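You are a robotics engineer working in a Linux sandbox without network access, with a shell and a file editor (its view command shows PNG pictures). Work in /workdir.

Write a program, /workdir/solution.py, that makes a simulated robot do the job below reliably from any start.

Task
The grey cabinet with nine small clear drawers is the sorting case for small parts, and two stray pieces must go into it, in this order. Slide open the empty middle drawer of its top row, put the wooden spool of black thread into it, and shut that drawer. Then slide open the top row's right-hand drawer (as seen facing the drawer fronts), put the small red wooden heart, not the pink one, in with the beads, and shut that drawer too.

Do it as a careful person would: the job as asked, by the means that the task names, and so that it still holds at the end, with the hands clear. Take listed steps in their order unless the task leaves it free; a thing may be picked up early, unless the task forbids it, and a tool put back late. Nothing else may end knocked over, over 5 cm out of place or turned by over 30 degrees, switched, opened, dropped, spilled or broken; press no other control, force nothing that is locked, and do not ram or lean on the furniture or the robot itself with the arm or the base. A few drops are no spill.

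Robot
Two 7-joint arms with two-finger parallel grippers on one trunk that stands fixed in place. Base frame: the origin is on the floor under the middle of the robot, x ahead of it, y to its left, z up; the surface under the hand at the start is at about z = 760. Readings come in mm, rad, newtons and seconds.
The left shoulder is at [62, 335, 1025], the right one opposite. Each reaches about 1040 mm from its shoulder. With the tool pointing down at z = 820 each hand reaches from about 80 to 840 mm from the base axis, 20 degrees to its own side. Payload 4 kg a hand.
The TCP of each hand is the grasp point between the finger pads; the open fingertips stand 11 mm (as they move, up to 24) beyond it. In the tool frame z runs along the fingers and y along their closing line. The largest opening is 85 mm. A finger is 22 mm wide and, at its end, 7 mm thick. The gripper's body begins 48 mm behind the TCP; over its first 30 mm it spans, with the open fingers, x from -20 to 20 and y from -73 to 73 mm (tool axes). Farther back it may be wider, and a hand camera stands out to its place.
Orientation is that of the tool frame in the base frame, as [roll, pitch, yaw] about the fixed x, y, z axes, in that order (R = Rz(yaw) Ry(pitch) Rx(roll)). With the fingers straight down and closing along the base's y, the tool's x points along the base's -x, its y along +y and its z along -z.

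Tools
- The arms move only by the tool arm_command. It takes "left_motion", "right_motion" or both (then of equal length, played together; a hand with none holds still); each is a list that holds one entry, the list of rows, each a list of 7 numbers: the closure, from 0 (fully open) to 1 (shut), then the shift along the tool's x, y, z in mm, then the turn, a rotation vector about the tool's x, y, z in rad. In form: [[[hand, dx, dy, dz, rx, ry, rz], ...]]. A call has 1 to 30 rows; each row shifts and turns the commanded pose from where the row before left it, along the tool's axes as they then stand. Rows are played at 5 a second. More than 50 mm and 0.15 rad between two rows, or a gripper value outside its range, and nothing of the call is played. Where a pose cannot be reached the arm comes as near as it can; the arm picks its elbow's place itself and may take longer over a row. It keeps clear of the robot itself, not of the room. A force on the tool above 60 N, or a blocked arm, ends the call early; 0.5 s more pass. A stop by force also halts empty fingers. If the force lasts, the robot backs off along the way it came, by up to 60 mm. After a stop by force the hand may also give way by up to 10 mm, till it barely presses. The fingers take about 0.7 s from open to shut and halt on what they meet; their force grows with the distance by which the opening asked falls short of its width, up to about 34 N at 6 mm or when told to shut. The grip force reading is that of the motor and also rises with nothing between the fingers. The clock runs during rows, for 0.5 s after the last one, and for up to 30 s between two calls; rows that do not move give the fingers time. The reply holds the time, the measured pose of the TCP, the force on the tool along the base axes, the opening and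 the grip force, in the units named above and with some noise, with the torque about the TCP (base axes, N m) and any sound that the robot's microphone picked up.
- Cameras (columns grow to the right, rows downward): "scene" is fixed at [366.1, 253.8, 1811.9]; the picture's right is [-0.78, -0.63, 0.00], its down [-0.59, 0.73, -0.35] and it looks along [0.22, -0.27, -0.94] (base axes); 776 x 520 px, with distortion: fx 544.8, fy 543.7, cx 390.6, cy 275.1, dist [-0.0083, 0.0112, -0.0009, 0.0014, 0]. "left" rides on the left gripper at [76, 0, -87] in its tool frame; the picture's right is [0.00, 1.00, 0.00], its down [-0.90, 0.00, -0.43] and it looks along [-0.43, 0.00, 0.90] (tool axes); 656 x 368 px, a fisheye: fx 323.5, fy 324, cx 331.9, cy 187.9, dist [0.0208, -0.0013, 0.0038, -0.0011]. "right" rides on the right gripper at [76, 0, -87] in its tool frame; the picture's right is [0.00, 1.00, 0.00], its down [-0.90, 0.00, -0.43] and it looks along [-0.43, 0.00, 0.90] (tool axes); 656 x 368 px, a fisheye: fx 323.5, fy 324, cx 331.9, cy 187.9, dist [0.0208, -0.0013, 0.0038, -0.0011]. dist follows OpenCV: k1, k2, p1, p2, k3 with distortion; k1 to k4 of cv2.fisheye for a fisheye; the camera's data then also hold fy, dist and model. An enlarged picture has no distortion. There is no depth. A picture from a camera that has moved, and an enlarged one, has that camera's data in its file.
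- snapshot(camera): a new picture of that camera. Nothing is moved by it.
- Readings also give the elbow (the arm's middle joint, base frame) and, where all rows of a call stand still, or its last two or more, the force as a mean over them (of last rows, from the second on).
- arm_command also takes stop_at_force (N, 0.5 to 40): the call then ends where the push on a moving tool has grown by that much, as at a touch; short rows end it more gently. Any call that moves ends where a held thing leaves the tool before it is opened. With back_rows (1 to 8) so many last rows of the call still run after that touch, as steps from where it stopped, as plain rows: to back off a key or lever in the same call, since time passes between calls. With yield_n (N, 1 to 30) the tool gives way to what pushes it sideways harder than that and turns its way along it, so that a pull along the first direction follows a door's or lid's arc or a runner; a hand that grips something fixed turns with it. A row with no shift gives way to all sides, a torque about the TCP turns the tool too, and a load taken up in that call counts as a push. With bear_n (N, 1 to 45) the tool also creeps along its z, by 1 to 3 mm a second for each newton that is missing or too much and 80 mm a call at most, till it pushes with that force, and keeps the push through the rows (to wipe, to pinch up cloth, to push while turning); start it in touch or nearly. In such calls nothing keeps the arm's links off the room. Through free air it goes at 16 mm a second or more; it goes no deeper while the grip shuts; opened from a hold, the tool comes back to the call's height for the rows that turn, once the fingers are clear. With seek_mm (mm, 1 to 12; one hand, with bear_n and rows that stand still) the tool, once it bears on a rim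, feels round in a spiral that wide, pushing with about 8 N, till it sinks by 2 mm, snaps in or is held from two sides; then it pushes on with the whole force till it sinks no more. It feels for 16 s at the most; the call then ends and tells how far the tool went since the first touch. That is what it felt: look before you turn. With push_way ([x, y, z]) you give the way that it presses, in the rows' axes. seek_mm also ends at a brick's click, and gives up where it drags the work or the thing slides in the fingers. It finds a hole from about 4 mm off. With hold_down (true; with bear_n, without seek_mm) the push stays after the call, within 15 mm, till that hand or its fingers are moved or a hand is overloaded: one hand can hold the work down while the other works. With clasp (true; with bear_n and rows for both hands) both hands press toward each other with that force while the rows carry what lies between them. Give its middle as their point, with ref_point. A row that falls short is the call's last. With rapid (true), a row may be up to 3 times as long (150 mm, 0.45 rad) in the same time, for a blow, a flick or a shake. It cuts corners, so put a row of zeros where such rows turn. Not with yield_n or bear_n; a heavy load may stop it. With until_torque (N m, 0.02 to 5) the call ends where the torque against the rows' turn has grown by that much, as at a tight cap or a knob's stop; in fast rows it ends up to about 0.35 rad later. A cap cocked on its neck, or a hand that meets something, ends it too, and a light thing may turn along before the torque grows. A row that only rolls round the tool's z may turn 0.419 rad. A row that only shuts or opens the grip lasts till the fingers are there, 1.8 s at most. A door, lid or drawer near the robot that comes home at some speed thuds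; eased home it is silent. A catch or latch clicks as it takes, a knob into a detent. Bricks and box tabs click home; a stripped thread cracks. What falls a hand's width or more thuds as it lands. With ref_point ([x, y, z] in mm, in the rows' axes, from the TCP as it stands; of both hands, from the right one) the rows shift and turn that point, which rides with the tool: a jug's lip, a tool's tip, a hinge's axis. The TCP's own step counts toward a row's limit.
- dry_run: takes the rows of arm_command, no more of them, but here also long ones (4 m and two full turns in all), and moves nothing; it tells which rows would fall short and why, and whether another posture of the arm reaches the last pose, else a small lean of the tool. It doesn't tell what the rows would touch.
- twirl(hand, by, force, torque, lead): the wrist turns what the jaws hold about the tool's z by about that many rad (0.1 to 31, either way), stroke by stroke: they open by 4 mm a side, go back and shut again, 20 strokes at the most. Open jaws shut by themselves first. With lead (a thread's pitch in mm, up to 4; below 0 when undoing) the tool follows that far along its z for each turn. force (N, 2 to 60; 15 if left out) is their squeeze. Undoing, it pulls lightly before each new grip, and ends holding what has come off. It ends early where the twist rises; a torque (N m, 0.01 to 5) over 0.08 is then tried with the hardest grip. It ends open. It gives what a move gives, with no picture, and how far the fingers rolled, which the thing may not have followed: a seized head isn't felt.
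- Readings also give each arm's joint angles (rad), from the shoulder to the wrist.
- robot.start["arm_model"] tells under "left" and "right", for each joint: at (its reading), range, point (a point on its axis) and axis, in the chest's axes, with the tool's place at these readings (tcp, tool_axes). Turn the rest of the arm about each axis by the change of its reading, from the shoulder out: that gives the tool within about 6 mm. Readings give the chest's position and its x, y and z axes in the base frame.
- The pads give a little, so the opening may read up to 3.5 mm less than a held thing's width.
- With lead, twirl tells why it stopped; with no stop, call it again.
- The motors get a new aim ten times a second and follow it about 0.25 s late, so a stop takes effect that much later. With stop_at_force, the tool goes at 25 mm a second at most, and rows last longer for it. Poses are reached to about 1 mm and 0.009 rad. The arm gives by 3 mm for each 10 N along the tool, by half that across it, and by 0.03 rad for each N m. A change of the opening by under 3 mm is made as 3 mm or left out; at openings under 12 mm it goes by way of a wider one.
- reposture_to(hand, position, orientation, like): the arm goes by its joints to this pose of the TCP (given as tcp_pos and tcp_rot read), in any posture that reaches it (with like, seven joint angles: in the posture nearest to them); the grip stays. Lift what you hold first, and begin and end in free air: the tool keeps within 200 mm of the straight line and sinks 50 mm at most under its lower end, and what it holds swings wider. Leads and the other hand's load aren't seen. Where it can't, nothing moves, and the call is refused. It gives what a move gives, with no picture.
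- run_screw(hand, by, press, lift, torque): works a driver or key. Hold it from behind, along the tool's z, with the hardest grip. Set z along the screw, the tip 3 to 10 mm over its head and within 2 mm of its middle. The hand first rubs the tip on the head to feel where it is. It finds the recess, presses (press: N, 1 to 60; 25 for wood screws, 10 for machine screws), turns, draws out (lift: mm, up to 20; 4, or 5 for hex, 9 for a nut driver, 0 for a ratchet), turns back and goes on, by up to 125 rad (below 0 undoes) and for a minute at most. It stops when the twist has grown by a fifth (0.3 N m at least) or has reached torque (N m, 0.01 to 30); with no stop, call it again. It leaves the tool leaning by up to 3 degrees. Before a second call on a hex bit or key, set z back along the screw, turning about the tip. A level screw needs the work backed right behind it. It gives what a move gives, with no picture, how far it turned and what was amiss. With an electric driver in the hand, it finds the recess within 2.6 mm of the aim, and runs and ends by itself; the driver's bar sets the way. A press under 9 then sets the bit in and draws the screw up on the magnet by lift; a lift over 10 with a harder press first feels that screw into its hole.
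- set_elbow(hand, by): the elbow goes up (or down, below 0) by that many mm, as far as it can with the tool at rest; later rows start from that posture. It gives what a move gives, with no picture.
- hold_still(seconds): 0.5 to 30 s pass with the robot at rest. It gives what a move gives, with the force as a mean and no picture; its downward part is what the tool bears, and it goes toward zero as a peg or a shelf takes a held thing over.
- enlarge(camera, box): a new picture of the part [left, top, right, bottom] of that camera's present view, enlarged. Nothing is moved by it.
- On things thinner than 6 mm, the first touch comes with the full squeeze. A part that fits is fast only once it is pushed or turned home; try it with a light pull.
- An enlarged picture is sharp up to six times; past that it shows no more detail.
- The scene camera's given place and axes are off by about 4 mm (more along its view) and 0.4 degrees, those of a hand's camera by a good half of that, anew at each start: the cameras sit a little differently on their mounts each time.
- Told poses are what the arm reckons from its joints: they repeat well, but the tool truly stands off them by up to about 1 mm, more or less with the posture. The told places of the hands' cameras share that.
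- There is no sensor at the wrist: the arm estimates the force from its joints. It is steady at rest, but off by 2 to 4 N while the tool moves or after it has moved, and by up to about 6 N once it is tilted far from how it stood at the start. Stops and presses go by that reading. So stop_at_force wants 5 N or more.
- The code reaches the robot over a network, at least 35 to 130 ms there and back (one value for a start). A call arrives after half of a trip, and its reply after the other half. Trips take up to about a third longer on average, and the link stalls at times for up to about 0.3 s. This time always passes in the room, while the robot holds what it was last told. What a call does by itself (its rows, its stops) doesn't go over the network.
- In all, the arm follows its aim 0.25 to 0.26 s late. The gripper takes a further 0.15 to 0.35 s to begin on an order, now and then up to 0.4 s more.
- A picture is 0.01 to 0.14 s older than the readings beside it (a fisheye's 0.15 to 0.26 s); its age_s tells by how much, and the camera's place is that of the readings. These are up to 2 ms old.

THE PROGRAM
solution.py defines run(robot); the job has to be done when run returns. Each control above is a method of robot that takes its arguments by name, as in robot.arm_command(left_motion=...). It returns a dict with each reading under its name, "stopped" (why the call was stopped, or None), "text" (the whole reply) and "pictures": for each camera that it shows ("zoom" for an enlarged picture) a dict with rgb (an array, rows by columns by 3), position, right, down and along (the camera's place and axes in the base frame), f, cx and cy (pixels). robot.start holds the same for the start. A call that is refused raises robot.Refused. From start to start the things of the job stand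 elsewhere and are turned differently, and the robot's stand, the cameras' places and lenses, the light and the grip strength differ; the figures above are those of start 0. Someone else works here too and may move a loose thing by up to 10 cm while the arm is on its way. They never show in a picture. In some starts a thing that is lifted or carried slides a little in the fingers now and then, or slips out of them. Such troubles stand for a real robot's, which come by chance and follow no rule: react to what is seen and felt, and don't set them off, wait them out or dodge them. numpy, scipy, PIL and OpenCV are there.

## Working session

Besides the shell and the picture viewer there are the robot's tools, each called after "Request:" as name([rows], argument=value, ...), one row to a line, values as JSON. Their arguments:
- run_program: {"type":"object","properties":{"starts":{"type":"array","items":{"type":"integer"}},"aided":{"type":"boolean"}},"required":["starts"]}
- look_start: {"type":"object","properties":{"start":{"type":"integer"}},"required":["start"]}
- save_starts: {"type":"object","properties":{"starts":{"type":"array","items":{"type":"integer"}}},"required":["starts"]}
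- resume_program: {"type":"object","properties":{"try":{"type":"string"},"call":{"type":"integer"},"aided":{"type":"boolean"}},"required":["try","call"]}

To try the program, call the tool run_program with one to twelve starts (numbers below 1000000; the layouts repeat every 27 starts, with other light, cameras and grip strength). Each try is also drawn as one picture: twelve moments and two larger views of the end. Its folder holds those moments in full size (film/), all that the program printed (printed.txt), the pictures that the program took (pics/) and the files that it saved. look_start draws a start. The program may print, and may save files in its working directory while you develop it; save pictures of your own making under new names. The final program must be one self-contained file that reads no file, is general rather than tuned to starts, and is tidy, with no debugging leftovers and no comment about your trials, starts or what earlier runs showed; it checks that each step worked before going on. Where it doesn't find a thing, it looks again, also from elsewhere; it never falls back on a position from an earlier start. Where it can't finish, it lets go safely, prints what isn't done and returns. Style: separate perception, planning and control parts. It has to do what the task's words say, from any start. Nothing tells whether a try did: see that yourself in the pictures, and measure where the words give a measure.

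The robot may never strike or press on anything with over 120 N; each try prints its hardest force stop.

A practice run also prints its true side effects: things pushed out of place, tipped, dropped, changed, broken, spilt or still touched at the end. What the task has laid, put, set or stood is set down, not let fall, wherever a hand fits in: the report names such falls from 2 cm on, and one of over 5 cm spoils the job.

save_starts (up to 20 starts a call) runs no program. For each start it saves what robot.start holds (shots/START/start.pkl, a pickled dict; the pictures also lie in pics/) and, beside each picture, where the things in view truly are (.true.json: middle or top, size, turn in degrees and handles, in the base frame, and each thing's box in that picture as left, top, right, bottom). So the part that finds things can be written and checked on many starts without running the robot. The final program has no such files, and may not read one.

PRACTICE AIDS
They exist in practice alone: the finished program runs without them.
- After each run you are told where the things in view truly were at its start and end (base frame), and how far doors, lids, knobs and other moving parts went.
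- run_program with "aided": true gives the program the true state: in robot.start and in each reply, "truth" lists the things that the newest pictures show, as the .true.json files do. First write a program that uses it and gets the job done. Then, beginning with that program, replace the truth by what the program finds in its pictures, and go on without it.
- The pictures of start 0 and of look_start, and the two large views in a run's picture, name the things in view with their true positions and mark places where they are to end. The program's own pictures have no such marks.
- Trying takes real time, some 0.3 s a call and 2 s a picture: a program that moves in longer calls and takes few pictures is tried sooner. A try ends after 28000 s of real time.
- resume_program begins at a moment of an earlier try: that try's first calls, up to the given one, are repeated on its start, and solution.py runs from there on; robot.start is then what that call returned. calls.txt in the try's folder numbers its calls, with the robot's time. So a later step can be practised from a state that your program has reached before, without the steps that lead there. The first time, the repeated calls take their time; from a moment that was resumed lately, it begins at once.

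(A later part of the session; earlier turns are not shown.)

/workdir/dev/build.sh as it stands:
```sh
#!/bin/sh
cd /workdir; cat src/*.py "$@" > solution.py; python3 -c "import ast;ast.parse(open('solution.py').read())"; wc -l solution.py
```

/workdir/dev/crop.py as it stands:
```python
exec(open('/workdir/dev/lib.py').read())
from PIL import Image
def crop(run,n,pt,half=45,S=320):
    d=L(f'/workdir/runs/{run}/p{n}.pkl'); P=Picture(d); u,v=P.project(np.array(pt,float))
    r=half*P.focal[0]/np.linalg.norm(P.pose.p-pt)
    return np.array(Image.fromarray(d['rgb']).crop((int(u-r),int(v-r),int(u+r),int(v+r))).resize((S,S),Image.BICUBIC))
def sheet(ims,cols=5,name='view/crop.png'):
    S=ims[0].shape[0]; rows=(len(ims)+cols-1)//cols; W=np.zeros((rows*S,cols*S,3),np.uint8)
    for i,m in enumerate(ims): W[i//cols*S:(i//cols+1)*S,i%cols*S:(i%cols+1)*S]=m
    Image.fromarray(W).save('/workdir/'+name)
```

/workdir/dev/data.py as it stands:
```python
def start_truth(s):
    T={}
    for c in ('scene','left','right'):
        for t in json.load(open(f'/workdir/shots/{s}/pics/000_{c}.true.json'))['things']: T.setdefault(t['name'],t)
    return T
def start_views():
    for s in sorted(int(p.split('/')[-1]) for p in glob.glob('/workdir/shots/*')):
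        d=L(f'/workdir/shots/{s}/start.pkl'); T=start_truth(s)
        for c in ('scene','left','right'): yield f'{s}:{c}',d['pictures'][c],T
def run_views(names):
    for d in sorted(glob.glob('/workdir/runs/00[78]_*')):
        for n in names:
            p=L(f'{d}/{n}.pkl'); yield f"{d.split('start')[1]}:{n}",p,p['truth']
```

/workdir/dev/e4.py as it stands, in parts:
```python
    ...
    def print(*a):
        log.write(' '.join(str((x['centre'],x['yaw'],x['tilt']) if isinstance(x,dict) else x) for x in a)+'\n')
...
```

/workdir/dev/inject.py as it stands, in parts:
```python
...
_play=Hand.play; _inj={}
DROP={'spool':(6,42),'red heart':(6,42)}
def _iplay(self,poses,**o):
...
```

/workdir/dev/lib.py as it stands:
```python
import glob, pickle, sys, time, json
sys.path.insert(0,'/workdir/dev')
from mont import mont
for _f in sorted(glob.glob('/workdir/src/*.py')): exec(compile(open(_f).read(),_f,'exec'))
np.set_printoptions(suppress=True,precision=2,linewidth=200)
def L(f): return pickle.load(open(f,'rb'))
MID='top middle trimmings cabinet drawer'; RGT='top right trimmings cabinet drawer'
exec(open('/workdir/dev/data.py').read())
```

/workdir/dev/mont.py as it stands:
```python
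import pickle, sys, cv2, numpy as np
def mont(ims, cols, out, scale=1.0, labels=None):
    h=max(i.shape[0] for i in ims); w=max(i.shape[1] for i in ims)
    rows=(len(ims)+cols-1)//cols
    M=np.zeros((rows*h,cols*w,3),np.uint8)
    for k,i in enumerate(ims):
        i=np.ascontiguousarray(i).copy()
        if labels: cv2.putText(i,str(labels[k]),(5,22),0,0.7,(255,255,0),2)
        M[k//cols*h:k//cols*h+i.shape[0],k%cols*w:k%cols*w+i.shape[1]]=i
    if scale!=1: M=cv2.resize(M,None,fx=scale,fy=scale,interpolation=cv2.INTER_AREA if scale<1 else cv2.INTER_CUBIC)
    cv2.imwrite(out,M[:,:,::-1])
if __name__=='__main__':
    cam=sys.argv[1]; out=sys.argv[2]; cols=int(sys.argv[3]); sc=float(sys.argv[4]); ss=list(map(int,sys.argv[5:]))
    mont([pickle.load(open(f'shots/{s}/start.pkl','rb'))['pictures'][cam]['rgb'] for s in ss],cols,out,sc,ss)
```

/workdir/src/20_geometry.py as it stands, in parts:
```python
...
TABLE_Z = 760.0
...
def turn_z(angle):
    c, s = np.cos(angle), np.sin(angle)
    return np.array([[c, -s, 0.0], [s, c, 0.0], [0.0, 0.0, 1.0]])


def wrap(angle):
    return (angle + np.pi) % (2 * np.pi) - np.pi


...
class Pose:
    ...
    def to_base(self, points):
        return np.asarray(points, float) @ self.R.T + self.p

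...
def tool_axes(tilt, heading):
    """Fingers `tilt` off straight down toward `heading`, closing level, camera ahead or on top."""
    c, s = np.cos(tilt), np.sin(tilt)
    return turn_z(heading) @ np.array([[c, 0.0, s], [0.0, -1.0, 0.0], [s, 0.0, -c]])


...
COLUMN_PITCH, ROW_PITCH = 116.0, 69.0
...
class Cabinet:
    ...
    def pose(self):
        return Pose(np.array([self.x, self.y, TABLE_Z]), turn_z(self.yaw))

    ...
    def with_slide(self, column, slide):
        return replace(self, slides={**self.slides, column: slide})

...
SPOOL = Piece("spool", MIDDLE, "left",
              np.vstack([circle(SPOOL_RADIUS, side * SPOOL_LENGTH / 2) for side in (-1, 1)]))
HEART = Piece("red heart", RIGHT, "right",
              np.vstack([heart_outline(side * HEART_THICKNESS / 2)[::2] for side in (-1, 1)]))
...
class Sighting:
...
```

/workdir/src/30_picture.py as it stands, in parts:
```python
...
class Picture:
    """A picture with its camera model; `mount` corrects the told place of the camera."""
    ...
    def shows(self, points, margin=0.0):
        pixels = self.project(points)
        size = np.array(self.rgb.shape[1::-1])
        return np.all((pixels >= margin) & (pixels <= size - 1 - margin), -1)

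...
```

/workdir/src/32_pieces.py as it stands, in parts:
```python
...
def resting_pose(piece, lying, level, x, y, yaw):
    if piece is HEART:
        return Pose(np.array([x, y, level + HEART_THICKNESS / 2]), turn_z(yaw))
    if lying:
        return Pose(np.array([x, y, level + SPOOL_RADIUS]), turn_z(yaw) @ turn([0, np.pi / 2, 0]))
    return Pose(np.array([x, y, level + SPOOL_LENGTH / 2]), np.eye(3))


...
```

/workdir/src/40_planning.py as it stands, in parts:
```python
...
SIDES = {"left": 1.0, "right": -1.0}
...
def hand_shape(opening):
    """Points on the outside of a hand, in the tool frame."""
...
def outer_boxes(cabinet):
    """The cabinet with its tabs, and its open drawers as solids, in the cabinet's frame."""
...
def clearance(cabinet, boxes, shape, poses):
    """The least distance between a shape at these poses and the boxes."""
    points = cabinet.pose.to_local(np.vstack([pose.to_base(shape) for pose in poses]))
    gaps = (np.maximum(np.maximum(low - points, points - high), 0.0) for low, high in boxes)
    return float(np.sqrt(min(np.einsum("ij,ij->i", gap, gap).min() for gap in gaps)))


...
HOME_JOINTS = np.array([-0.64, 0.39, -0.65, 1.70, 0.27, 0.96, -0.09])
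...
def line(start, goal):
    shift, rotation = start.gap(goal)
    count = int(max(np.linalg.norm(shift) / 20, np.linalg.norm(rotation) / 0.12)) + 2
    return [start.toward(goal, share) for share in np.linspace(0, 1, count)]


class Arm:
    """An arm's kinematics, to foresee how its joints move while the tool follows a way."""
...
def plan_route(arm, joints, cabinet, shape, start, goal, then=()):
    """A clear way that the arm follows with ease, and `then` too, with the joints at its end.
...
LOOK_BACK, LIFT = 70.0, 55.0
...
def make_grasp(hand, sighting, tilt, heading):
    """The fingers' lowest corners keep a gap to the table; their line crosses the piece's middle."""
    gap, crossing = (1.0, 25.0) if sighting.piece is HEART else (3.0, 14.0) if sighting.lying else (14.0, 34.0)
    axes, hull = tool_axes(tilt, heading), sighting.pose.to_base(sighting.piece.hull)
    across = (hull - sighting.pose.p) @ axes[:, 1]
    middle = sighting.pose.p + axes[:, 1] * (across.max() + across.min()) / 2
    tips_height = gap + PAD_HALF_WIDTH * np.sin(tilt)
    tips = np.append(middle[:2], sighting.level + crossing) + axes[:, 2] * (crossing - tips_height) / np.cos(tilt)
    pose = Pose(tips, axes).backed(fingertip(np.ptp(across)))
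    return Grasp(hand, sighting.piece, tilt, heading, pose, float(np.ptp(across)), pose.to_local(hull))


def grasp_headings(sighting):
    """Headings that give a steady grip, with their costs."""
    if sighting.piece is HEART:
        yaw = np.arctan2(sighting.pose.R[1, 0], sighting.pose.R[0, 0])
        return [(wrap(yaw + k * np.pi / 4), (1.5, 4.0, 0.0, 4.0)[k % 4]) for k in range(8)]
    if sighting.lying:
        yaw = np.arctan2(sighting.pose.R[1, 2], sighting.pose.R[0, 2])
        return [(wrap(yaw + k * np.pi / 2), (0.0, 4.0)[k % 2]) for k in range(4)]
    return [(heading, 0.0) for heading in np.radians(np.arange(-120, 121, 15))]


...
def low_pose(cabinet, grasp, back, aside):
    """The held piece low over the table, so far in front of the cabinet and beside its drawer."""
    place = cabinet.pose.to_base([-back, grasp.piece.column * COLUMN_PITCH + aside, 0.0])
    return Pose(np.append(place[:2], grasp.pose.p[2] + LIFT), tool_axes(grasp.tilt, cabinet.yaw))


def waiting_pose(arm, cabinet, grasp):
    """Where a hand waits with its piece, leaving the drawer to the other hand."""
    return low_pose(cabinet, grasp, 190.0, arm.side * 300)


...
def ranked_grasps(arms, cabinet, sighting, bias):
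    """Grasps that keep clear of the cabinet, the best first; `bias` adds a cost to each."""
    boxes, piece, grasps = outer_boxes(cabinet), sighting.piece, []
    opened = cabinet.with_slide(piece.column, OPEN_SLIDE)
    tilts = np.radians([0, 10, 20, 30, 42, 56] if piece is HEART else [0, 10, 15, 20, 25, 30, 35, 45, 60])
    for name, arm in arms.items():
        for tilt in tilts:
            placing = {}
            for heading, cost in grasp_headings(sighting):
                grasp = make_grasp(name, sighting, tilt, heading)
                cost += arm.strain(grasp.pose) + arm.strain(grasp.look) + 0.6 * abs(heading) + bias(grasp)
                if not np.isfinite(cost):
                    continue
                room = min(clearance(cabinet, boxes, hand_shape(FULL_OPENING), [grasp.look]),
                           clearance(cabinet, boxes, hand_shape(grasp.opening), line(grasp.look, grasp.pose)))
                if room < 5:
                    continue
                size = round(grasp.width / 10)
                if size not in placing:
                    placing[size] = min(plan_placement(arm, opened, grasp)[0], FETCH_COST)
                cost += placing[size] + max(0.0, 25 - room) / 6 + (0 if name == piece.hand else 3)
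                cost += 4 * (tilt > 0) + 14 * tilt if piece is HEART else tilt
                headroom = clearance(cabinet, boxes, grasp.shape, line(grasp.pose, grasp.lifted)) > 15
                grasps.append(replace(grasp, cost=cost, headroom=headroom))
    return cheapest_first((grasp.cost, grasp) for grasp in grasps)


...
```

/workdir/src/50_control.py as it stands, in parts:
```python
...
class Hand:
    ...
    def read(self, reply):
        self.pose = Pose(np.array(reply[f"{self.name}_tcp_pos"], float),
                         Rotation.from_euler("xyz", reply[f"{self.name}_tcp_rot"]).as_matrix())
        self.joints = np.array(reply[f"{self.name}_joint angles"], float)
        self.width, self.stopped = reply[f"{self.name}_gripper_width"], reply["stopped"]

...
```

```bash
cd /workdir; cat > dev/t21.py <<'E'
exec(open('/workdir/dev/lib.py').read())
rad=np.radians
st=L('shots/0/start.pkl'); arms={n:Arm(st,n) for n in SIDES}
cab=Cabinet(730.,20.,0.)
for pc,ly,yaw,gap,y in [(SPOOL,1,0,0,0),(SPOOL,0,0,0,116),(SPOOL,1,45,12,116),(HEART,0,0,12,0),(HEART,0,22,30,-116)]:
    p=resting_pose(pc,ly,TABLE_Z,0,0,rad(yaw)); reach=p.to_base(pc.hull)[:,0].max()+(18 if pc is SPOOL and not ly else 0)
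    sg=Sighting(pc,resting_pose(pc,ly,TABLE_Z,cab.x-gap-reach,cab.y+y,rad(yaw)),TABLE_Z,1.)
    c=cab.with_slide(pc.column,0.)
    G=ranked_grasps(arms,c,sg,lambda g:0); print(pc.name,ly,yaw,gap,y,len(G))
    for g in G[:6]:
        a=arms[g.hand]
        r,j=plan_route(a,HOME_JOINTS,c,hand_shape(85),a.home,g.look,[g.pose,g.lifted])
        r2=j2=None
        if r: r2,j2=plan_route(a,j,c,g.shape,g.lifted,waiting_pose(a,c,g))
        print('  ',g.hand,round(np.degrees(g.tilt)),round(np.degrees(g.heading)),round(g.cost,1),j,j2)
    if not G:
        for t in (30,42,45,56,60):
            print('   ',t,[(round(np.degrees(h)),round(clearance(c,outer_boxes(c),hand_shape(g.opening),line(g.look,g.pose)))) for h,_ in grasp_headings(sg) if abs(h)<1 for g in [make_grasp('left',sg,rad(t),h)]])
E
python3 dev/t21.py
```

```text
spool 1 0 0 0 4
   left 45 0 9.2 [ 1.09  0.87  0.62  1.75  1.25  0.08 -2.03] None
   left 60 0 11.9 [ 1.49  1.27  1.16  1.93  0.4  -0.3  -1.65] None
   right 45 0 12.2 [ 0.96  0.85  0.33  1.64  1.26  0.31 -1.97] None
   right 60 0 14.9 [ 1.52  1.28  1.16  1.83  0.6  -0.19 -1.87] None
spool 0 0 0 116 0
    30 [(-45, 0), (-30, 0), (-15, 0), (0, 0), (15, 0), (30, 0), (45, 0)]
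    42 [(-45, 0), (-30, 0), (-15, 0), (0, 1), (15, 0), (30, 0), (45, 0)]
    45 [(-45, 0), (-30, 0), (-15, 0), (0, 4), (15, 0), (30, 0), (45, 0)]
    56 [(-45, 0), (-30, 0), (-15, 0), (0, 3), (15, 0), (30, 0), (45, 0)]
    60 [(-45, 0), (-30, 0), (-15, 0), (0, 2), (15, 0), (30, 0), (45, 0)]
spool 1 45 12 116 0
    30 [(45, 0), (-45, 0)]
    42 [(45, 0), (-45, 0)]
    45 [(45, 0), (-45, 0)]
    56 [(45, 2), (-45, 0)]
    60 [(45, 4), (-45, 0)]
red heart 0 0 12 0 0
    30 [(0, 0), (45, 0), (-45, 0)]
    42 [(0, 0), (45, 0), (-45, 0)]
    45 [(0, 0), (45, 0), (-45, 0)]
    56 [(0, 2), (45, 0), (-45, 0)]
    60 [(0, 0), (45, 0), (-45, 0)]
red heart 0 22 30 -116 4
   right 56 22 30.8 [ 0.53  0.81  0.28  2.17  0.21 -0.82 -0.28] None
   right 56 -23 33.3 [ 0.95  0.92  0.22  1.69  1.41  0.74 -2.45] None
   left 56 22 33.5 [ 1.02  1.15  0.03  1.04  1.12  1.1  -2.03] None
   left 56 -23 36.3 [ 1.21  1.01  0.78  1.85  0.26 -0.49 -0.93] None
```

```bash
cd /workdir; cat > dev/sub.py <<'E'
def sub(p,*pairs):
    s=open(p).read()
    for a,b in pairs:
        assert s.count(a)==1,(p,a,s.count(a))
        s=s.replace(a,b)
    open(p,'w').write(s)
E
python3 - <<'E'
exec(open('/workdir/dev/sub.py').read())
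sub('src/40_planning.py',
('''    place = cabinet.pose.to_base([-back, grasp.piece.column * COLUMN_PITCH + aside, 0.0])
    return Pose(np.append(place[:2], grasp.pose.p[2] + LIFT), tool_axes(grasp.tilt, cabinet.yaw))
''','''    axes = tool_axes(min(grasp.tilt, np.radians(30)), cabinet.yaw)
    height = LIFT - (grasp.shape @ axes[2]).min()
    return Pose(cabinet.pose.to_base([-back, grasp.piece.column * COLUMN_PITCH + aside, height]), axes)
'''),
('''    tips = np.append(middle[:2], sighting.level + crossing) + axes[:, 2] * (crossing - tips_height) / np.cos(tilt)
''','''    lead = min((crossing - tips_height) * np.tan(tilt), 8.5)
    tips = np.append(middle[:2], sighting.level + tips_height) + lead * turn_z(heading)[:, 0]
'''),
('''        return [(wrap(yaw + k * np.pi / 2), (0.0, 4.0)[k % 2]) for k in range(4)]''',
'''        return [(wrap(yaw + k * np.pi / 8), (0, 15, np.inf, 15, 4, 15, np.inf, 15)[k % 8]) for k in range(16)]'''),
('''                if room < 5:''','''                if room < 3:'''))
E
(timeout 560 python3 dev/t20.py 730 20 '[0,12,30,70]' '[-200,-116,0,116,200]' > /tmp/a.txt 2>&1 & timeout 560 python3 dev/t20.py 830 -30 '[0,12,30,70]' '[-200,-116,0,116,200]' > /tmp/b.txt 2>&1; wait); cat /tmp/a.txt /tmp/b.txt
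```

```text
cols y [-200, -116, 0, 116, 200]  each: upright, lying 0/45/90/135, heart 0/22
   0 oooooos ooooo.. s.s.so. osoooo. ooooooo
  12 oooooso oooos.. ssssso. oosooo. ooooooo
  30 oooooss oooosss sssssoo oosoooo ooooooo
  70 oooooss osossss sssssss osssooo ooooooo
cols y [-200, -116, 0, 116, 200]  each: upright, lying 0/45/90/135, heart 0/22
   0 oooooos sooosF. sss.so. osoooo. ooooooF
  12 oooooso soossF. ssssso. oossoo. ooooooF
  30 oooooss oooosss sssssss oosoooo ooooooo
  70 oooooss ooossss sssssss oossooo ooooooo
```

```bash
cd /workdir; sed -i "s/DROP={'spool':(6,42),'red heart':(6,42)}/DROP={'spool':(8,38),'red heart':(8,38)}/" dev/inject.py; dev/build.sh dev/log.py dev/inject.py
cat > dev/brief.sh <<'E'
#!/bin/bash
# the notable lines of some runs
for d in "$@"; do echo "== $d"; grep -v '   cmd' $d/log.txt | grep -e INJECTED -e '  ! [ptc]' -e 'sight ' -e ' take ' -e 'set_down' -e 'put_back' -e 'choose_grasp.*None' | sed -e 's/red heart/H/g; s/spool/S/g; s/\.[0-9]\([],]\)/\1/g' | cut -c1-125; done
E
chmod +x dev/brief.sh
```

```text
1462 solution.py
```

Request:
run_program(starts=[64,65,67,68,70,72])

```text
start 64: the program ran to its end; ended at 277 s after 138 calls; force stops 0; side effects: motif is still touched; picture: runs/016_start64/film.png
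truly, at the start (base frame, mm): top middle trimmings cabinet drawer middle [800.0, 20.0, 929.0], slid to 0.0 (shut 0.0, open 117.0); thread spool middle [462.0, 104.0, 781.0], turned 69.0 degrees; top middle trimmings cabinet drawer inside top [802.0, 20.0, 913.0], turned -90.0 degrees; top right trimmings cabinet drawer middle [800.0, -96.0, 929.0], slid to 0.0 (shut 0.0, open 117.0); wooden heart middle [573.0, -248.0, 762.0], turned 7.0 degrees; top right trimmings cabinet drawer inside top [801.0, -96.0, 913.0], turned -90.0 degrees
truly, at the end (base frame, mm): top middle trimmings cabinet drawer middle [796.0, 19.0, 929.0], slid to 0.0 (shut 0.0, open 117.0); thread spool middle [782.0, 22.0, 927.0], turned 89.0 degrees; top middle trimmings cabinet drawer inside top [797.0, 19.0, 913.0], turned -90.0 degrees; top right trimmings cabinet drawer middle [684.0, -97.0, 929.0], slid to 111.8 (shut 0.0, open 117.0); wooden heart middle [573.0, -248.0, 817.0], turned 8.0 degrees; top right trimmings cabinet drawer inside top [686.0, -97.0, 913.0], turned -90.0 degrees; pearl flower middle [705.0, -244.0, 762.0], turned -90.0 degrees; pearl flower middle [705.0, -262.0, 762.0], turned -73.0 degrees; wooden bead middle [634.0, -133.0, 922.0], turned -90.0 degrees; pearl flower middle [705.0, -280.0, 762.0], turned -56.0 degrees; pearl flower middle [705.0, -298.0, 762.0], turned -39.0 degrees; pearl flower middle [705.0, -316.0, 762.0], turned -22.0 degrees; pearl flower middle [725.0, -244.0, 762.0], turned -5.0 degrees; pearl flower middle [725.0, -262.0, 762.0], turned 12.0 degrees; pearl flower middle [725.0, -280.0, 762.0], turned 29.0 degrees; wooden bead middle [634.0, -109.0, 922.0], turned -90.0 degrees
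truly, parts that move: top middle trimmings cabinet drawer slides from 0 (shut) to 117 (open) mm: 0 at the start, 0 to 111.4 on the way, 0 at the end; top right trimmings cabinet drawer slides from 0 (shut) to 117 (open) mm: 0 at the start, 0 to 111.8 on the way, 111.8 at the end; top left trimmings cabinet drawer slides from 0 (shut) to 117 (open) mm: 0 at the start, 0 to 0.1 on the way, 0 at the end; middle left trimmings cabinet drawer slides from 0 (shut) to 117 (open) mm: 0 at the start, 0 to 0.1 on the way, 0.1 at the end; banding wheel head turns from 0 (shut) to 360 (open) degrees: -0 at the start, -0 to -0 on the way, -0 at the end; middle middle trimmings cabinet drawer slides from 0 (shut) to 117 (open) mm: 0 at the start, 0 to 0.1 on the way, 0 at the end; bottom left trimmings cabinet drawer slides from 0 (shut) to 117 (open) mm: 0 at the start, 0 to 0 on the way, 0 at the end; middle right trimmings cabinet drawer slides from 0 (shut) to 117 (open) mm: 0 at the start, 0 to 0 on the way, 0 at the end
Trouble: the spool slipped out of the left hand.
Trouble: the right hand has no way to [ 691.  -97. 1017.].
Trouble: the right hand has no way to [ 535. -397.  839.].
Trouble: the right hand has no way to [ 535. -397.  839.].
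Trouble: the right hand has no way to [ 535. -397.  839.].
Trouble: the right hand has no way to [ 535. -397.  839.].
Trouble: the right hand has no way to [ 535. -397.  839.].
Trouble: the right hand has no way to [ 535. -397.  839.].
Trouble: the right hand has no way to [ 535. -397.  839.].
Stopped: a step went wrong time and again. Not done: put the red heart into the top right drawer; shut the top right drawer; see that the top middle drawer has stayed shut.
Trouble: the right hand has no way to [ 535. -397.  839.].
Trouble: the right hand has no way to [ 535. -397.  839.].
Trouble: the right hand has no way to [ 535. -397.  839.].
The hands are not withdrawn: a step went wrong time and again.

start 65: the program ran to its end; ended at 319 s after 159 calls; force stops 0; side effects: none; picture: runs/016_start65/film.png
truly, at the start (base frame, mm): top middle trimmings cabinet drawer middle [800.0, 20.0, 929.0], slid to 0.0 (shut 0.0, open 117.0); thread spool middle [398.0, -14.0, 781.0], turned 116.0 degrees; top middle trimmings cabinet drawer inside top [802.0, 20.0, 913.0], turned -90.0 degrees; top right trimmings cabinet drawer middle [800.0, -96.0, 929.0], slid to 0.0 (shut 0.0, open 117.0); wooden heart middle [463.0, -194.0, 762.0], turned -70.0 degrees; top right trimmings cabinet drawer inside top [801.0, -96.0, 913.0], turned -90.0 degrees
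truly, at the end (base frame, mm): top middle trimmings cabinet drawer middle [796.0, 19.0, 929.0], slid to 0.0 (shut 0.0, open 117.0); thread spool middle [786.0, 17.0, 927.0], turned 92.0 degrees; top middle trimmings cabinet drawer inside top [798.0, 19.0, 913.0], turned -90.0 degrees; top right trimmings cabinet drawer middle [796.0, -97.0, 929.0], slid to 0.0 (shut 0.0, open 117.0); wooden heart middle [807.0, -98.0, 915.0], turned -90.0 degrees; top right trimmings cabinet drawer inside top [798.0, -97.0, 913.0], turned -90.0 degrees; length of yarn middle [626.0, 347.0, 768.0]; wooden star middle [670.0, -417.0, 762.0], turned -65.0 degrees; wooden heart middle [665.0, -466.0, 762.0], turned -40.0 degrees; wooden star middle [670.0, -516.0, 762.0], turned -15.0 degrees; pearl flower middle [705.0, -316.0, 762.0], turned -22.0 degrees; pearl flower middle [705.0, -298.0, 762.0], turned -39.0 degrees; leaf-patterned jar middle [581.0, 651.0, 827.0], turned 90.0 degrees; pearl flower middle [705.0, -280.0, 762.0], turned -56.0 degrees; pearl flower middle [725.0, -316.0, 762.0], turned 63.0 degrees; pearl flower middle [725.0, -298.0, 762.0], turned 46.0 degrees
truly, parts that move: top middle trimmings cabinet drawer slides from 0 (shut) to 117 (open) mm: 0 at the start, 0 to 111.4 on the way, 0 at the end; top right trimmings cabinet drawer slides from 0 (shut) to 117 (open) mm: 0 at the start, 0 to 111.1 on the way, 0 at the end; top left trimmings cabinet drawer slides from 0 (shut) to 117 (open) mm: 0 at the start, 0 to 0.1 on the way, 0.1 at the end; middle left trimmings cabinet drawer slides from 0 (shut) to 117 (open) mm: 0 at the start, 0 to 0 on the way, 0 at the end; banding wheel head turns from 0 (shut) to 360 (open) degrees: -0 at the start, -0 to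 -0 on the way, -0 at the end; glue gun switch slides from 0 (shut) to 13 (open) mm: 0 at the start, 0 to 0 on the way, 0 at the end; middle middle trimmings cabinet drawer slides from 0 (shut) to 117 (open) mm: 0 at the start, 0 to 0 on the way, 0 at the end; glue gun trigger turns from 0 (shut) to 22 (open) degrees: -0 at the start, -0 to -0 on the way, -0 at the end
Trouble: the spool slipped out of the left hand.
Trouble: the red heart slipped out of the right hand.
Done: both pieces are in their drawers, and the drawers are shut.

start 67: the program ran to its end; ended at 311 s after 160 calls; force stops 0; side effects: motif was dropped, not set down; wooden heart was let fall 12 cm into its place; picture: runs/016_start67/film.png
truly, at the start (base frame, mm): top middle trimmings cabinet drawer middle [800.0, 20.0, 929.0], slid to 0.0 (shut 0.0, open 117.0); thread spool middle [400.0, 355.0, 781.0], turned -70.0 degrees; top middle trimmings cabinet drawer inside top [802.0, 20.0, 913.0], turned -90.0 degrees; top right trimmings cabinet drawer middle [800.0, -96.0, 929.0], slid to 0.0 (shut 0.0, open 117.0); wooden heart middle [586.0, -268.0, 762.0], turned 118.0 degrees; top right trimmings cabinet drawer inside top [801.0, -96.0, 913.0], turned -90.0 degrees
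truly, at the end (base frame, mm): top middle trimmings cabinet drawer middle [797.0, 19.0, 929.0], slid to 0.0 (shut 0.0, open 117.0); top right trimmings cabinet drawer middle [687.0, -98.0, 929.0], slid to 110.4 (shut 0.0, open 117.0); wooden heart middle [648.0, -342.0, 770.0], turned 133.0 degrees; top right trimmings cabinet drawer inside top [689.0, -98.0, 913.0], turned -90.0 degrees; length of yarn middle [626.0, 346.0, 768.0]; wooden star middle [670.0, -417.0, 762.0], turned -65.0 degrees; wooden heart middle [665.0, -466.0, 762.0], turned -40.0 degrees; wooden star middle [670.0, -516.0, 762.0], turned -15.0 degrees; wooden bead middle [638.0, -134.0, 922.0], turned -90.0 degrees; pearl flower middle [705.0, -316.0, 762.0], turned -22.0 degrees; pearl flower middle [705.0, -298.0, 762.0], turned -39.0 degrees; leaf-patterned jar middle [581.0, 651.0, 827.0], turned 90.0 degrees; pearl flower middle [705.0, -280.0, 762.0], turned -56.0 degrees; pearl flower middle [725.0, -316.0, 762.0], turned 63.0 degrees; pearl flower middle [725.0, -298.0, 762.0], turned 46.0 degrees; wooden bead middle [663.0, -124.0, 922.0], turned -90.0 degrees
truly, parts that move: top middle trimmings cabinet drawer slides from 0 (shut) to 117 (open) mm: 0 at the start, 0 to 111.7 on the way, 0 at the end; top right trimmings cabinet drawer slides from 0 (shut) to 117 (open) mm: 0 at the start, 0 to 110.6 on the way, 110.4 at the end; top left trimmings cabinet drawer slides from 0 (shut) to 117 (open) mm: 0 at the start, 0 to 0 on the way, 0 at the end; banding wheel head turns from 0 (shut) to 360 (open) degrees: -0 at the start, -0 to -0 on the way, -0 at the end; glue gun switch slides from 0 (shut) to 13 (open) mm: 0 at the start, 0 to 0 on the way, 0 at the end; middle middle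 trimmings cabinet drawer slides from 0 (shut) to 117 (open) mm: 0 at the start, 0 to 0 on the way, 0 at the end; middle left trimmings cabinet drawer slides from 0 (shut) to 117 (open) mm: 0 at the start, 0 to 0 on the way, 0 at the end; bottom left trimmings cabinet drawer slides from 0 (shut) to 117 (open) mm: 0 at the start, 0 to 0 on the way, 0 at the end
Trouble: the spool slipped out of the left hand.
Trouble: the red heart slipped out of the right hand.
Stopped: the red heart is nowhere to be seen. Not done: put the red heart into the top right drawer; shut the top right drawer; see that the top middle drawer has stayed shut.

start 68: the program ran to its end; ended at 312 s after 152 calls; force stops 0; side effects: none; picture: runs/016_start68/film.png
truly, at the start (base frame, mm): top middle trimmings cabinet drawer middle [850.0, 70.0, 929.0], slid to 0.0 (shut 0.0, open 117.0); thread spool middle [587.0, -2.0, 781.0], turned 101.0 degrees; top middle trimmings cabinet drawer inside top [852.0, 70.0, 913.0], turned -90.0 degrees; top right trimmings cabinet drawer middle [850.0, -46.0, 929.0], slid to 0.0 (shut 0.0, open 117.0); wooden heart middle [534.0, -114.0, 762.0], turned 136.0 degrees; top right trimmings cabinet drawer inside top [851.0, -46.0, 913.0], turned -90.0 degrees
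truly, at the end (base frame, mm): top middle trimmings cabinet drawer middle [848.0, 70.0, 929.0], slid to 0.0 (shut 0.0, open 117.0); thread spool middle [840.0, 70.0, 927.0], turned -89.0 degrees; top right trimmings cabinet drawer middle [850.0, -46.0, 929.0], slid to 0.0 (shut 0.0, open 117.0); wooden heart middle [865.0, -44.0, 915.0], turned 88.0 degrees; top right trimmings cabinet drawer inside top [852.0, -46.0, 913.0], turned -89.0 degrees; length of yarn middle [676.0, 397.0, 768.0]; wooden heart middle [715.0, -416.0, 762.0], turned -40.0 degrees; wooden star middle [720.0, -367.0, 762.0], turned -65.0 degrees; wooden star middle [720.0, -466.0, 762.0], turned -15.0 degrees; wooden bead middle [796.0, 221.0, 922.0], turned -89.0 degrees; pearl flower middle [755.0, -266.0, 762.0], turned -22.0 degrees; wooden bead middle [797.0, 197.0, 922.0], turned -89.0 degrees; pearl flower middle [755.0, -248.0, 762.0], turned -39.0 degrees; leaf-patterned jar middle [631.0, 701.0, 827.0], turned 90.0 degrees; pearl flower middle [775.0, -266.0, 762.0], turned 63.0 degrees; wooden bead middle [822.0, 212.0, 922.0], turned -89.0 degrees
truly, parts that move: top middle trimmings cabinet drawer slides from 0 (shut) to 117 (open) mm: 0 at the start, 0 to 111.3 on the way, 0 at the end; top right trimmings cabinet drawer slides from 0 (shut) to 117 (open) mm: 0 at the start, 0 to 110.8 on the way, 0 at the end; top left trimmings cabinet drawer slides from 0 (shut) to 117 (open) mm: 0 at the start, 0 to 0 on the way, 0 at the end; middle left trimmings cabinet drawer slides from 0 (shut) to 117 (open) mm: 0 at the start, 0 to 0 on the way, 0 at the end; middle middle trimmings cabinet drawer slides from 0 (shut) to 117 (open) mm: 0 at the start, 0 to 0 on the way, 0 at the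 end; middle right trimmings cabinet drawer slides from 0 (shut) to 117 (open) mm: 0 at the start, 0 to 0 on the way, 0 at the end
Trouble: the spool slipped out of the left hand.
Trouble: the red heart slipped out of the right hand.
Done: both pieces are in their drawers, and the drawers are shut.

start 70: the program ran to its end; ended at 306 s after 151 calls; force stops 0; side effects: none; picture: runs/016_start70/film.png
truly, at the start (base frame, mm): top middle trimmings cabinet drawer middle [850.0, 20.0, 929.0], slid to 0.0 (shut 0.0, open 117.0); thread spool middle [624.0, 271.0, 781.0], turned 19.0 degrees; top right trimmings cabinet drawer middle [850.0, -96.0, 929.0], slid to 0.0 (shut 0.0, open 117.0); wooden heart middle [676.0, -210.0, 762.0], turned -36.0 degrees; top right trimmings cabinet drawer inside top [851.0, -96.0, 913.0], turned -90.0 degrees
truly, at the end (base frame, mm): top middle trimmings cabinet drawer middle [847.0, 19.0, 929.0], slid to 0.0 (shut 0.0, open 117.0); thread spool middle [836.0, 20.0, 927.0], turned -89.0 degrees; top middle trimmings cabinet drawer inside top [848.0, 19.0, 913.0], turned -90.0 degrees; top right trimmings cabinet drawer middle [846.0, -97.0, 929.0], slid to 0.1 (shut 0.0, open 117.0); wooden heart middle [853.0, -94.0, 915.0], turned 81.0 degrees; top right trimmings cabinet drawer inside top [848.0, -97.0, 913.0], turned -90.0 degrees; length of yarn middle [656.0, 315.0, 768.0]; wooden star middle [720.0, -417.0, 762.0], turned -65.0 degrees; wooden heart middle [715.0, -466.0, 762.0], turned -40.0 degrees; leaf-patterned jar middle [631.0, 651.0, 827.0], turned 90.0 degrees; wooden star middle [720.0, -516.0, 762.0], turned -15.0 degrees; pearl flower middle [755.0, -316.0, 762.0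], turned -22.0 degrees; pearl flower middle [755.0, -298.0, 762.0], turned -39.0 degrees; pearl flower middle [755.0, -280.0, 762.0], turned -56.0 degrees; pearl flower middle [775.0, -316.0, 762.0], turned 63.0 degrees; pearl flower middle [755.0, -262.0, 762.0], turned -73.0 degrees
truly, parts that move: top middle trimmings cabinet drawer slides from 0 (shut) to 117 (open) mm: 0 at the start, 0 to 111.6 on the way, 0 at the end; top right trimmings cabinet drawer slides from 0 (shut) to 117 (open) mm: 0 at the start, 0 to 112.3 on the way, 0.1 at the end; top left trimmings cabinet drawer slides from 0 (shut) to 117 (open) mm: 0 at the start, 0 to 0 on the way, 0 at the end; banding wheel head turns from 0 (shut) to 360 (open) degrees: -0 at the start, -0 to -0 on the way, -0 at the end; middle left trimmings cabinet drawer slides from 0 (shut) to 117 (open) mm: 0 at the start, 0 to 0 on the way, 0 at the end; middle middle trimmings cabinet drawer slides from 0 (shut) to 117 (open) mm: 0 at the start, 0 to 0 on the way, 0 at the end; bottom left trimmings cabinet drawer slides from 0 (shut) to 117 (open) mm: 0 at the start, 0 to 0 on the way, 0 at the end; middle right trimmings cabinet drawer slides from 0 (shut) to 117 (open) mm: 0 at the start, 0 to 0 on the way, 0 at the end
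Trouble: the spool slipped out of the left hand.
Trouble: the red heart slipped out of the right hand.
Done: both pieces are in their drawers, and the drawers are shut.

start 72: the program ran to its end; ended at 281 s after 146 calls; force stops 0; side effects: none; picture: runs/016_start72/film.png
truly, at the start (base frame, mm): top middle trimmings cabinet drawer middle [850.0, -30.0, 929.0], slid to 0.0 (shut 0.0, open 117.0); thread spool middle [461.0, 283.0, 781.0], turned -158.0 degrees; top middle trimmings cabinet drawer inside top [851.0, -30.0, 913.0], turned -90.0 degrees; top right trimmings cabinet drawer middle [850.0, -146.0, 929.0], slid to 0.0 (shut 0.0, open 117.0); wooden heart middle [489.0, -173.0, 762.0], turned -146.0 degrees; top right trimmings cabinet drawer inside top [851.0, -146.0, 913.0], turned -90.0 degrees
truly, at the end (base frame, mm): top middle trimmings cabinet drawer middle [846.0, -32.0, 929.0], slid to 0.0 (shut 0.0, open 117.0); thread spool middle [837.0, -30.0, 927.0], turned 91.0 degrees; top middle trimmings cabinet drawer inside top [848.0, -32.0, 913.0], turned -90.0 degrees; top right trimmings cabinet drawer middle [846.0, -148.0, 929.0], slid to 0.0 (shut 0.0, open 117.0); wooden heart middle [859.0, -148.0, 915.0], turned -93.0 degrees; leaf-patterned jar middle [631.0, 601.0, 827.0], turned 90.0 degrees; length of yarn middle [676.0, 297.0, 768.0]; wooden star middle [720.0, -467.0, 762.0], turned -65.0 degrees; wooden heart middle [715.0, -516.0, 762.0], turned -40.0 degrees; pearl flower middle [755.0, -366.0, 762.0], turned -22.0 degrees; pearl flower middle [755.0, -348.0, 762.0], turned -39.0 degrees; pearl flower middle [755.0, -330.0, 762.0], turned -56.0 degrees; pearl flower middle [755.0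, -312.0, 762.0], turned -73.0 degrees; pearl flower middle [775.0, -366.0, 762.0], turned 63.0 degrees; pearl flower middle [755.0, -294.0, 762.0], turned -90.0 degrees; wooden star middle [720.0, -566.0, 762.0], turned -15.0 degrees
truly, parts that move: top middle trimmings cabinet drawer slides from 0 (shut) to 117 (open) mm: 0 at the start, 0 to 112.2 on the way, 0 at the end; top right trimmings cabinet drawer slides from 0 (shut) to 117 (open) mm: 0 at the start, 0 to 109.2 on the way, 0 at the end; top left trimmings cabinet drawer slides from 0 (shut) to 117 (open) mm: 0 at the start, 0 to 0 on the way, 0 at the end; banding wheel head turns from 0 (shut) to 360 (open) degrees: -0 at the start, -0 to -0 on the way, -0 at the end; middle middle trimmings cabinet drawer slides from 0 (shut) to 117 (open) mm: 0 at the start, 0 to 0 on the way, 0 at the end; bottom left trimmings cabinet drawer slides from 0 (shut) to 117 (open) mm: 0 at the start, 0 to 0 on the way, 0 at the end; middle right trimmings cabinet drawer slides from 0 (shut) to 117 (open) mm: 0 at the start, 0 to 0 on the way, 0 at the end
Trouble: the spool slipped out of the left hand.
Trouble: the red heart slipped out of the right hand.
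Done: both pieces are in their drawers, and the drawers are shut.
```

```bash
cd /workdir; awk '$1>240' runs/016_start64/log.txt | cut -c1-200 | head -24; dev/brief.sh runs/016_start70 runs/016_start67;  python3 - <<'E'
exec(open('/workdir/dev/crop.py').read())
import os
ims=[]
for n in range(18,40):
    if os.path.exists(f'runs/016_start67/p{n}.pkl'):
        P=Picture(L(f'runs/016_start67/p{n}.pkl'))
        if P.shows(np.array([648,-342,770.]),10): ims.append(crop('016_start67',n,[648,-342,770],S=240)); print(n,end=' ')
sheet(ims,6)
E
```

```text
 241.5     cmd right 18 [600.2, -96.3, 944.7] F [-1.8, -1.0, 1.1] w 67.1 [1.541, 1.023, 1.414, 2.142, 0.871, -0.442, -1.812]
 243.8     cmd right 5 [591.9, -96.7, 944.6] F [-1.4, -1.9, 0.2] w 67.1 [1.564, 1.026, 1.431, 2.161, 0.881, -0.45, -1.824]
 245.9     cmd right 2 [591.7, -95.8, 945.2] F [-1.4, -2.4, 0.3] w 85.3 [1.566, 1.023, 1.428, 2.159, 0.883, -0.445, -1.826]
 245.9 grip right [85.0]  -> None at [591.7, -95.8, 945.2] w85.3
 247.4     cmd right 5 [561.6, -96.3, 950.7] F [-0.3, -1.8, 1.1] w 85.3 [1.655, 1.007, 1.475, 2.227, 0.897, -0.435, -1.836]
 247.4 pull_tab right [P([705.5, -95.9, 945.0] t58 h-0) [-113.1, 0.4, -0.0]]  -> [-113.6, -0.8, -0.4] at [561.6, -96.3, 950.7] w85.3
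 252.4     cmd right 5 [480.5, -96.0, 984.7] F [-1.3, -1.9, 0.3] w 85.3 [1.904, 0.623, 1.337, 2.349, -0.646, -0.171, -0.194]
 253.4 look_at_drawer  [right -1]  -> pic23 C(725.4 19.1 -0.02 {0: -0.1, -1: 111.5})
 262.8     cmd right 20 [573.3, -245.5, 854.2] F [0.2, -1.3, 1.5] w 85.3 [-0.192, 0.784, -0.623, 1.503, -2.635, -1.019, 1.141]
 263.8 sight  [red heart pic24]  -> S(red heart [573.1, -247.8, 762.5] m0.94) 
 263.8 choose_grasp  [S(red heart [573.1, -247.8, 762.5] m0.94) C(725.4 19.1 -0.02 {0: -0.1, -1: 111.5}) G(right P([572.5, -246.6, 783.8] t0 h-82) w32.0 c2.8)]  -> G(right P([573.1, -247.8, 783.8] t0 
 266.2     cmd right 8 [573.2, -248.2, 818.7] F [-1.1, -1.6, 1.1] w 52.5 [-0.183, 0.831, -0.595, 1.539, -2.599, -0.939, 1.093]
 268.4     cmd right 8 [572.9, -248.7, 789.3] F [0.5, -1.8, 0.2] w 52.5 [-0.173, 0.876, -0.574, 1.56, -2.566, -0.878, 1.066]
 268.4 feel right [P([573.1, -247.8, 789.8] t0 h-84) 5.0]  -> True at [572.9, -248.7, 789.3] w52.5
 271.7   STOP right stopped in row 14 (right hand): the force on the tool changed by as much as was asked; the commanded pose now lies on the row's line, as far along as the tool got [] [573.5, -248.3
 271.7     cmd right 16 [573.5, -248.3, 780.7] F [-1.3, -1.5, 1.0] w 52.5 [-0.171, 0.892, -0.569, 1.562, -2.555, -0.864, 1.059]
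 271.7 feel right [P([573.1, -247.8, 773.8] t0 h-84) 1.0] [5.0] -> False at [573.5, -248.3, 780.7] w52.5
 272.6     cmd right 2 [572.8, -248.3, 784.2] F [-0.6, -1.7, 1.0] w 52.5 [-0.171, 0.883, -0.571, 1.564, -2.56, -0.867, 1.052]
 272.6 find_table right [G(right P([573.1, -247.8, 783.8] t0 h-84) w32.0 c2.8)]  -> True at [572.8, -248.3, 784.2] w52.5
 274.0     cmd right 2 [572.8, -248.2, 784.3] F [-0.5, -1.6, 1.1] w 32.0 [-0.176, 0.888, -0.576, 1.557, -2.566, -0.874, 1.059]
 274.0 grip right [0.0]  -> None at [572.8, -248.2, 784.3] w32.0
 275.9     cmd right 7 [573.1, -248.4, 839.6] F [-0.3, -2.2, 1.1] w 32.0 [-0.206, 0.81, -0.634, 1.515, -2.609, -0.997, 1.094]
 275.9 take right [G(right P([573.1, -247.8, 783.8] t0 h-84) w32.0 c2.8)]  -> True at [573.1, -248.4, 839.6] w32.0
 277.0   ! put the right hand has no way to [ 691.  -97. 1017.]
== runs/016_start70
  51.0 sight  [S pic5]  -> S(S [621, 270, 781] m0.86) 
  83.7 sight  [S pic8]  -> S(S [621, 271, 781] m0.93) 
  93.0 take left [G(left P([618, 271, 799] t30 h0) w27.4 c0.5)]  -> True at [618, 271, 853] w27.5
  99.9 INJECTED DROP S P([637, 180, 998] t30 h-1) 0.0
  99.9   ! put the S slipped out of the left hand
 104.7 sight  [S pic9]  -> S(S [601, 163, 773] lying m0.79) 
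 109.1 sight  [S pic10]  -> S(S [601, 163, 773] lying m0.74) 
 118.4 take left [G(left P([595, 159, 788] t25 h30) w27.4 c2.2)]  -> True at [596, 160, 843] w16.3
 136.7 set_down left [P([719, 20, 947] t25 h-0)]  -> True at [720, 20, 1019] w32.3
 139.7 sight  [S pic11]  -> S(S [723, 21, 926] lying m0.75) 
 170.0 sight  [H pic14]  -> S(H [675, -209, 762] m0.95) 
 176.1 sight  [H pic15]  -> S(H [675, -209, 762] m0.94) 
 188.9 take right [G(right P([675, -209, 783] t0 h-127) w32.0 c4.4)]  -> True at [675, -210, 838] w32.0
 224.1 INJECTED DROP H P([604, -332, 838] t0 h-0) 0.0
 224.1   ! put the H slipped out of the right hand
 229.5 sight  [H pic18]  -> S(H [535, -380, 762] m0.93) 
 233.6 sight  [H pic19]  -> S(H [537, -381, 762] m0.92) 
 245.8 take right [G(right P([537, -381, 783] t0 h-9) w32.0 c3.1)]  -> True at [536, -380, 838] w32.0
 264.4 set_down right [P([731, -94, 948] t20 h-1)]  -> True at [731, -95, 1022] w36.7
 267.2 sight  [H pic20]  -> S(H [740, -92, 915] m0.92) 
== runs/016_start67
  57.9 sight  [S pic8]  -> S(S [398, 354, 781] m0.81) 
  91.0 sight  [S pic11]  -> S(S [399, 354, 781] m0.92) 
 101.2 take left [G(left P([399, 356, 799] t25 h-90) w27.4 c1.4)]  -> True at [398, 356, 853] w27.2
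 107.6 INJECTED DROP S P([587, 176, 854] t25 h1) 0.0
 107.6   ! put the S slipped out of the left hand
 112.9 sight  [S pic12]  -> S(S [573, 188, 781] m0.75) 
 117.1 sight  [S pic13]  -> S(S [573, 188, 781] m0.92) 
 127.1 take left [G(left P([571, 188, 799] t20 h0) w27.4 c0.3)]  -> True at [571, 188, 854] w27.2
 144.5 set_down left [P([676, 17, 953] t20 h0)]  -> True at [676, 16, 1025] w34.1
 147.5 sight  [S pic14]  -> S(S [672, 17, 934] m0.87) 
 180.3 sight  [H pic17]  -> S(H [585, -268, 762] m0.90) 
 208.5 sight  [H pic20]  -> S(H [586, -268, 762] m0.93) 
 221.8 take right [G(right P([586, -268, 783] t0 h27) w32.0 c2.2)]  -> True at [586, -268, 838] w32.0
 229.5 INJECTED DROP H P([588, -258, 973] t0 h-0) 0.0
 229.5   ! put the H slipped out of the right hand
 235.2 sight  [H pic21]  -> None 
 239.6 sight  [H pic22]  -> None 
 260.1 sight  [H pic27]  -> None 
18 19 20 21 22 23 25 26 27 29 31 32 34 
```

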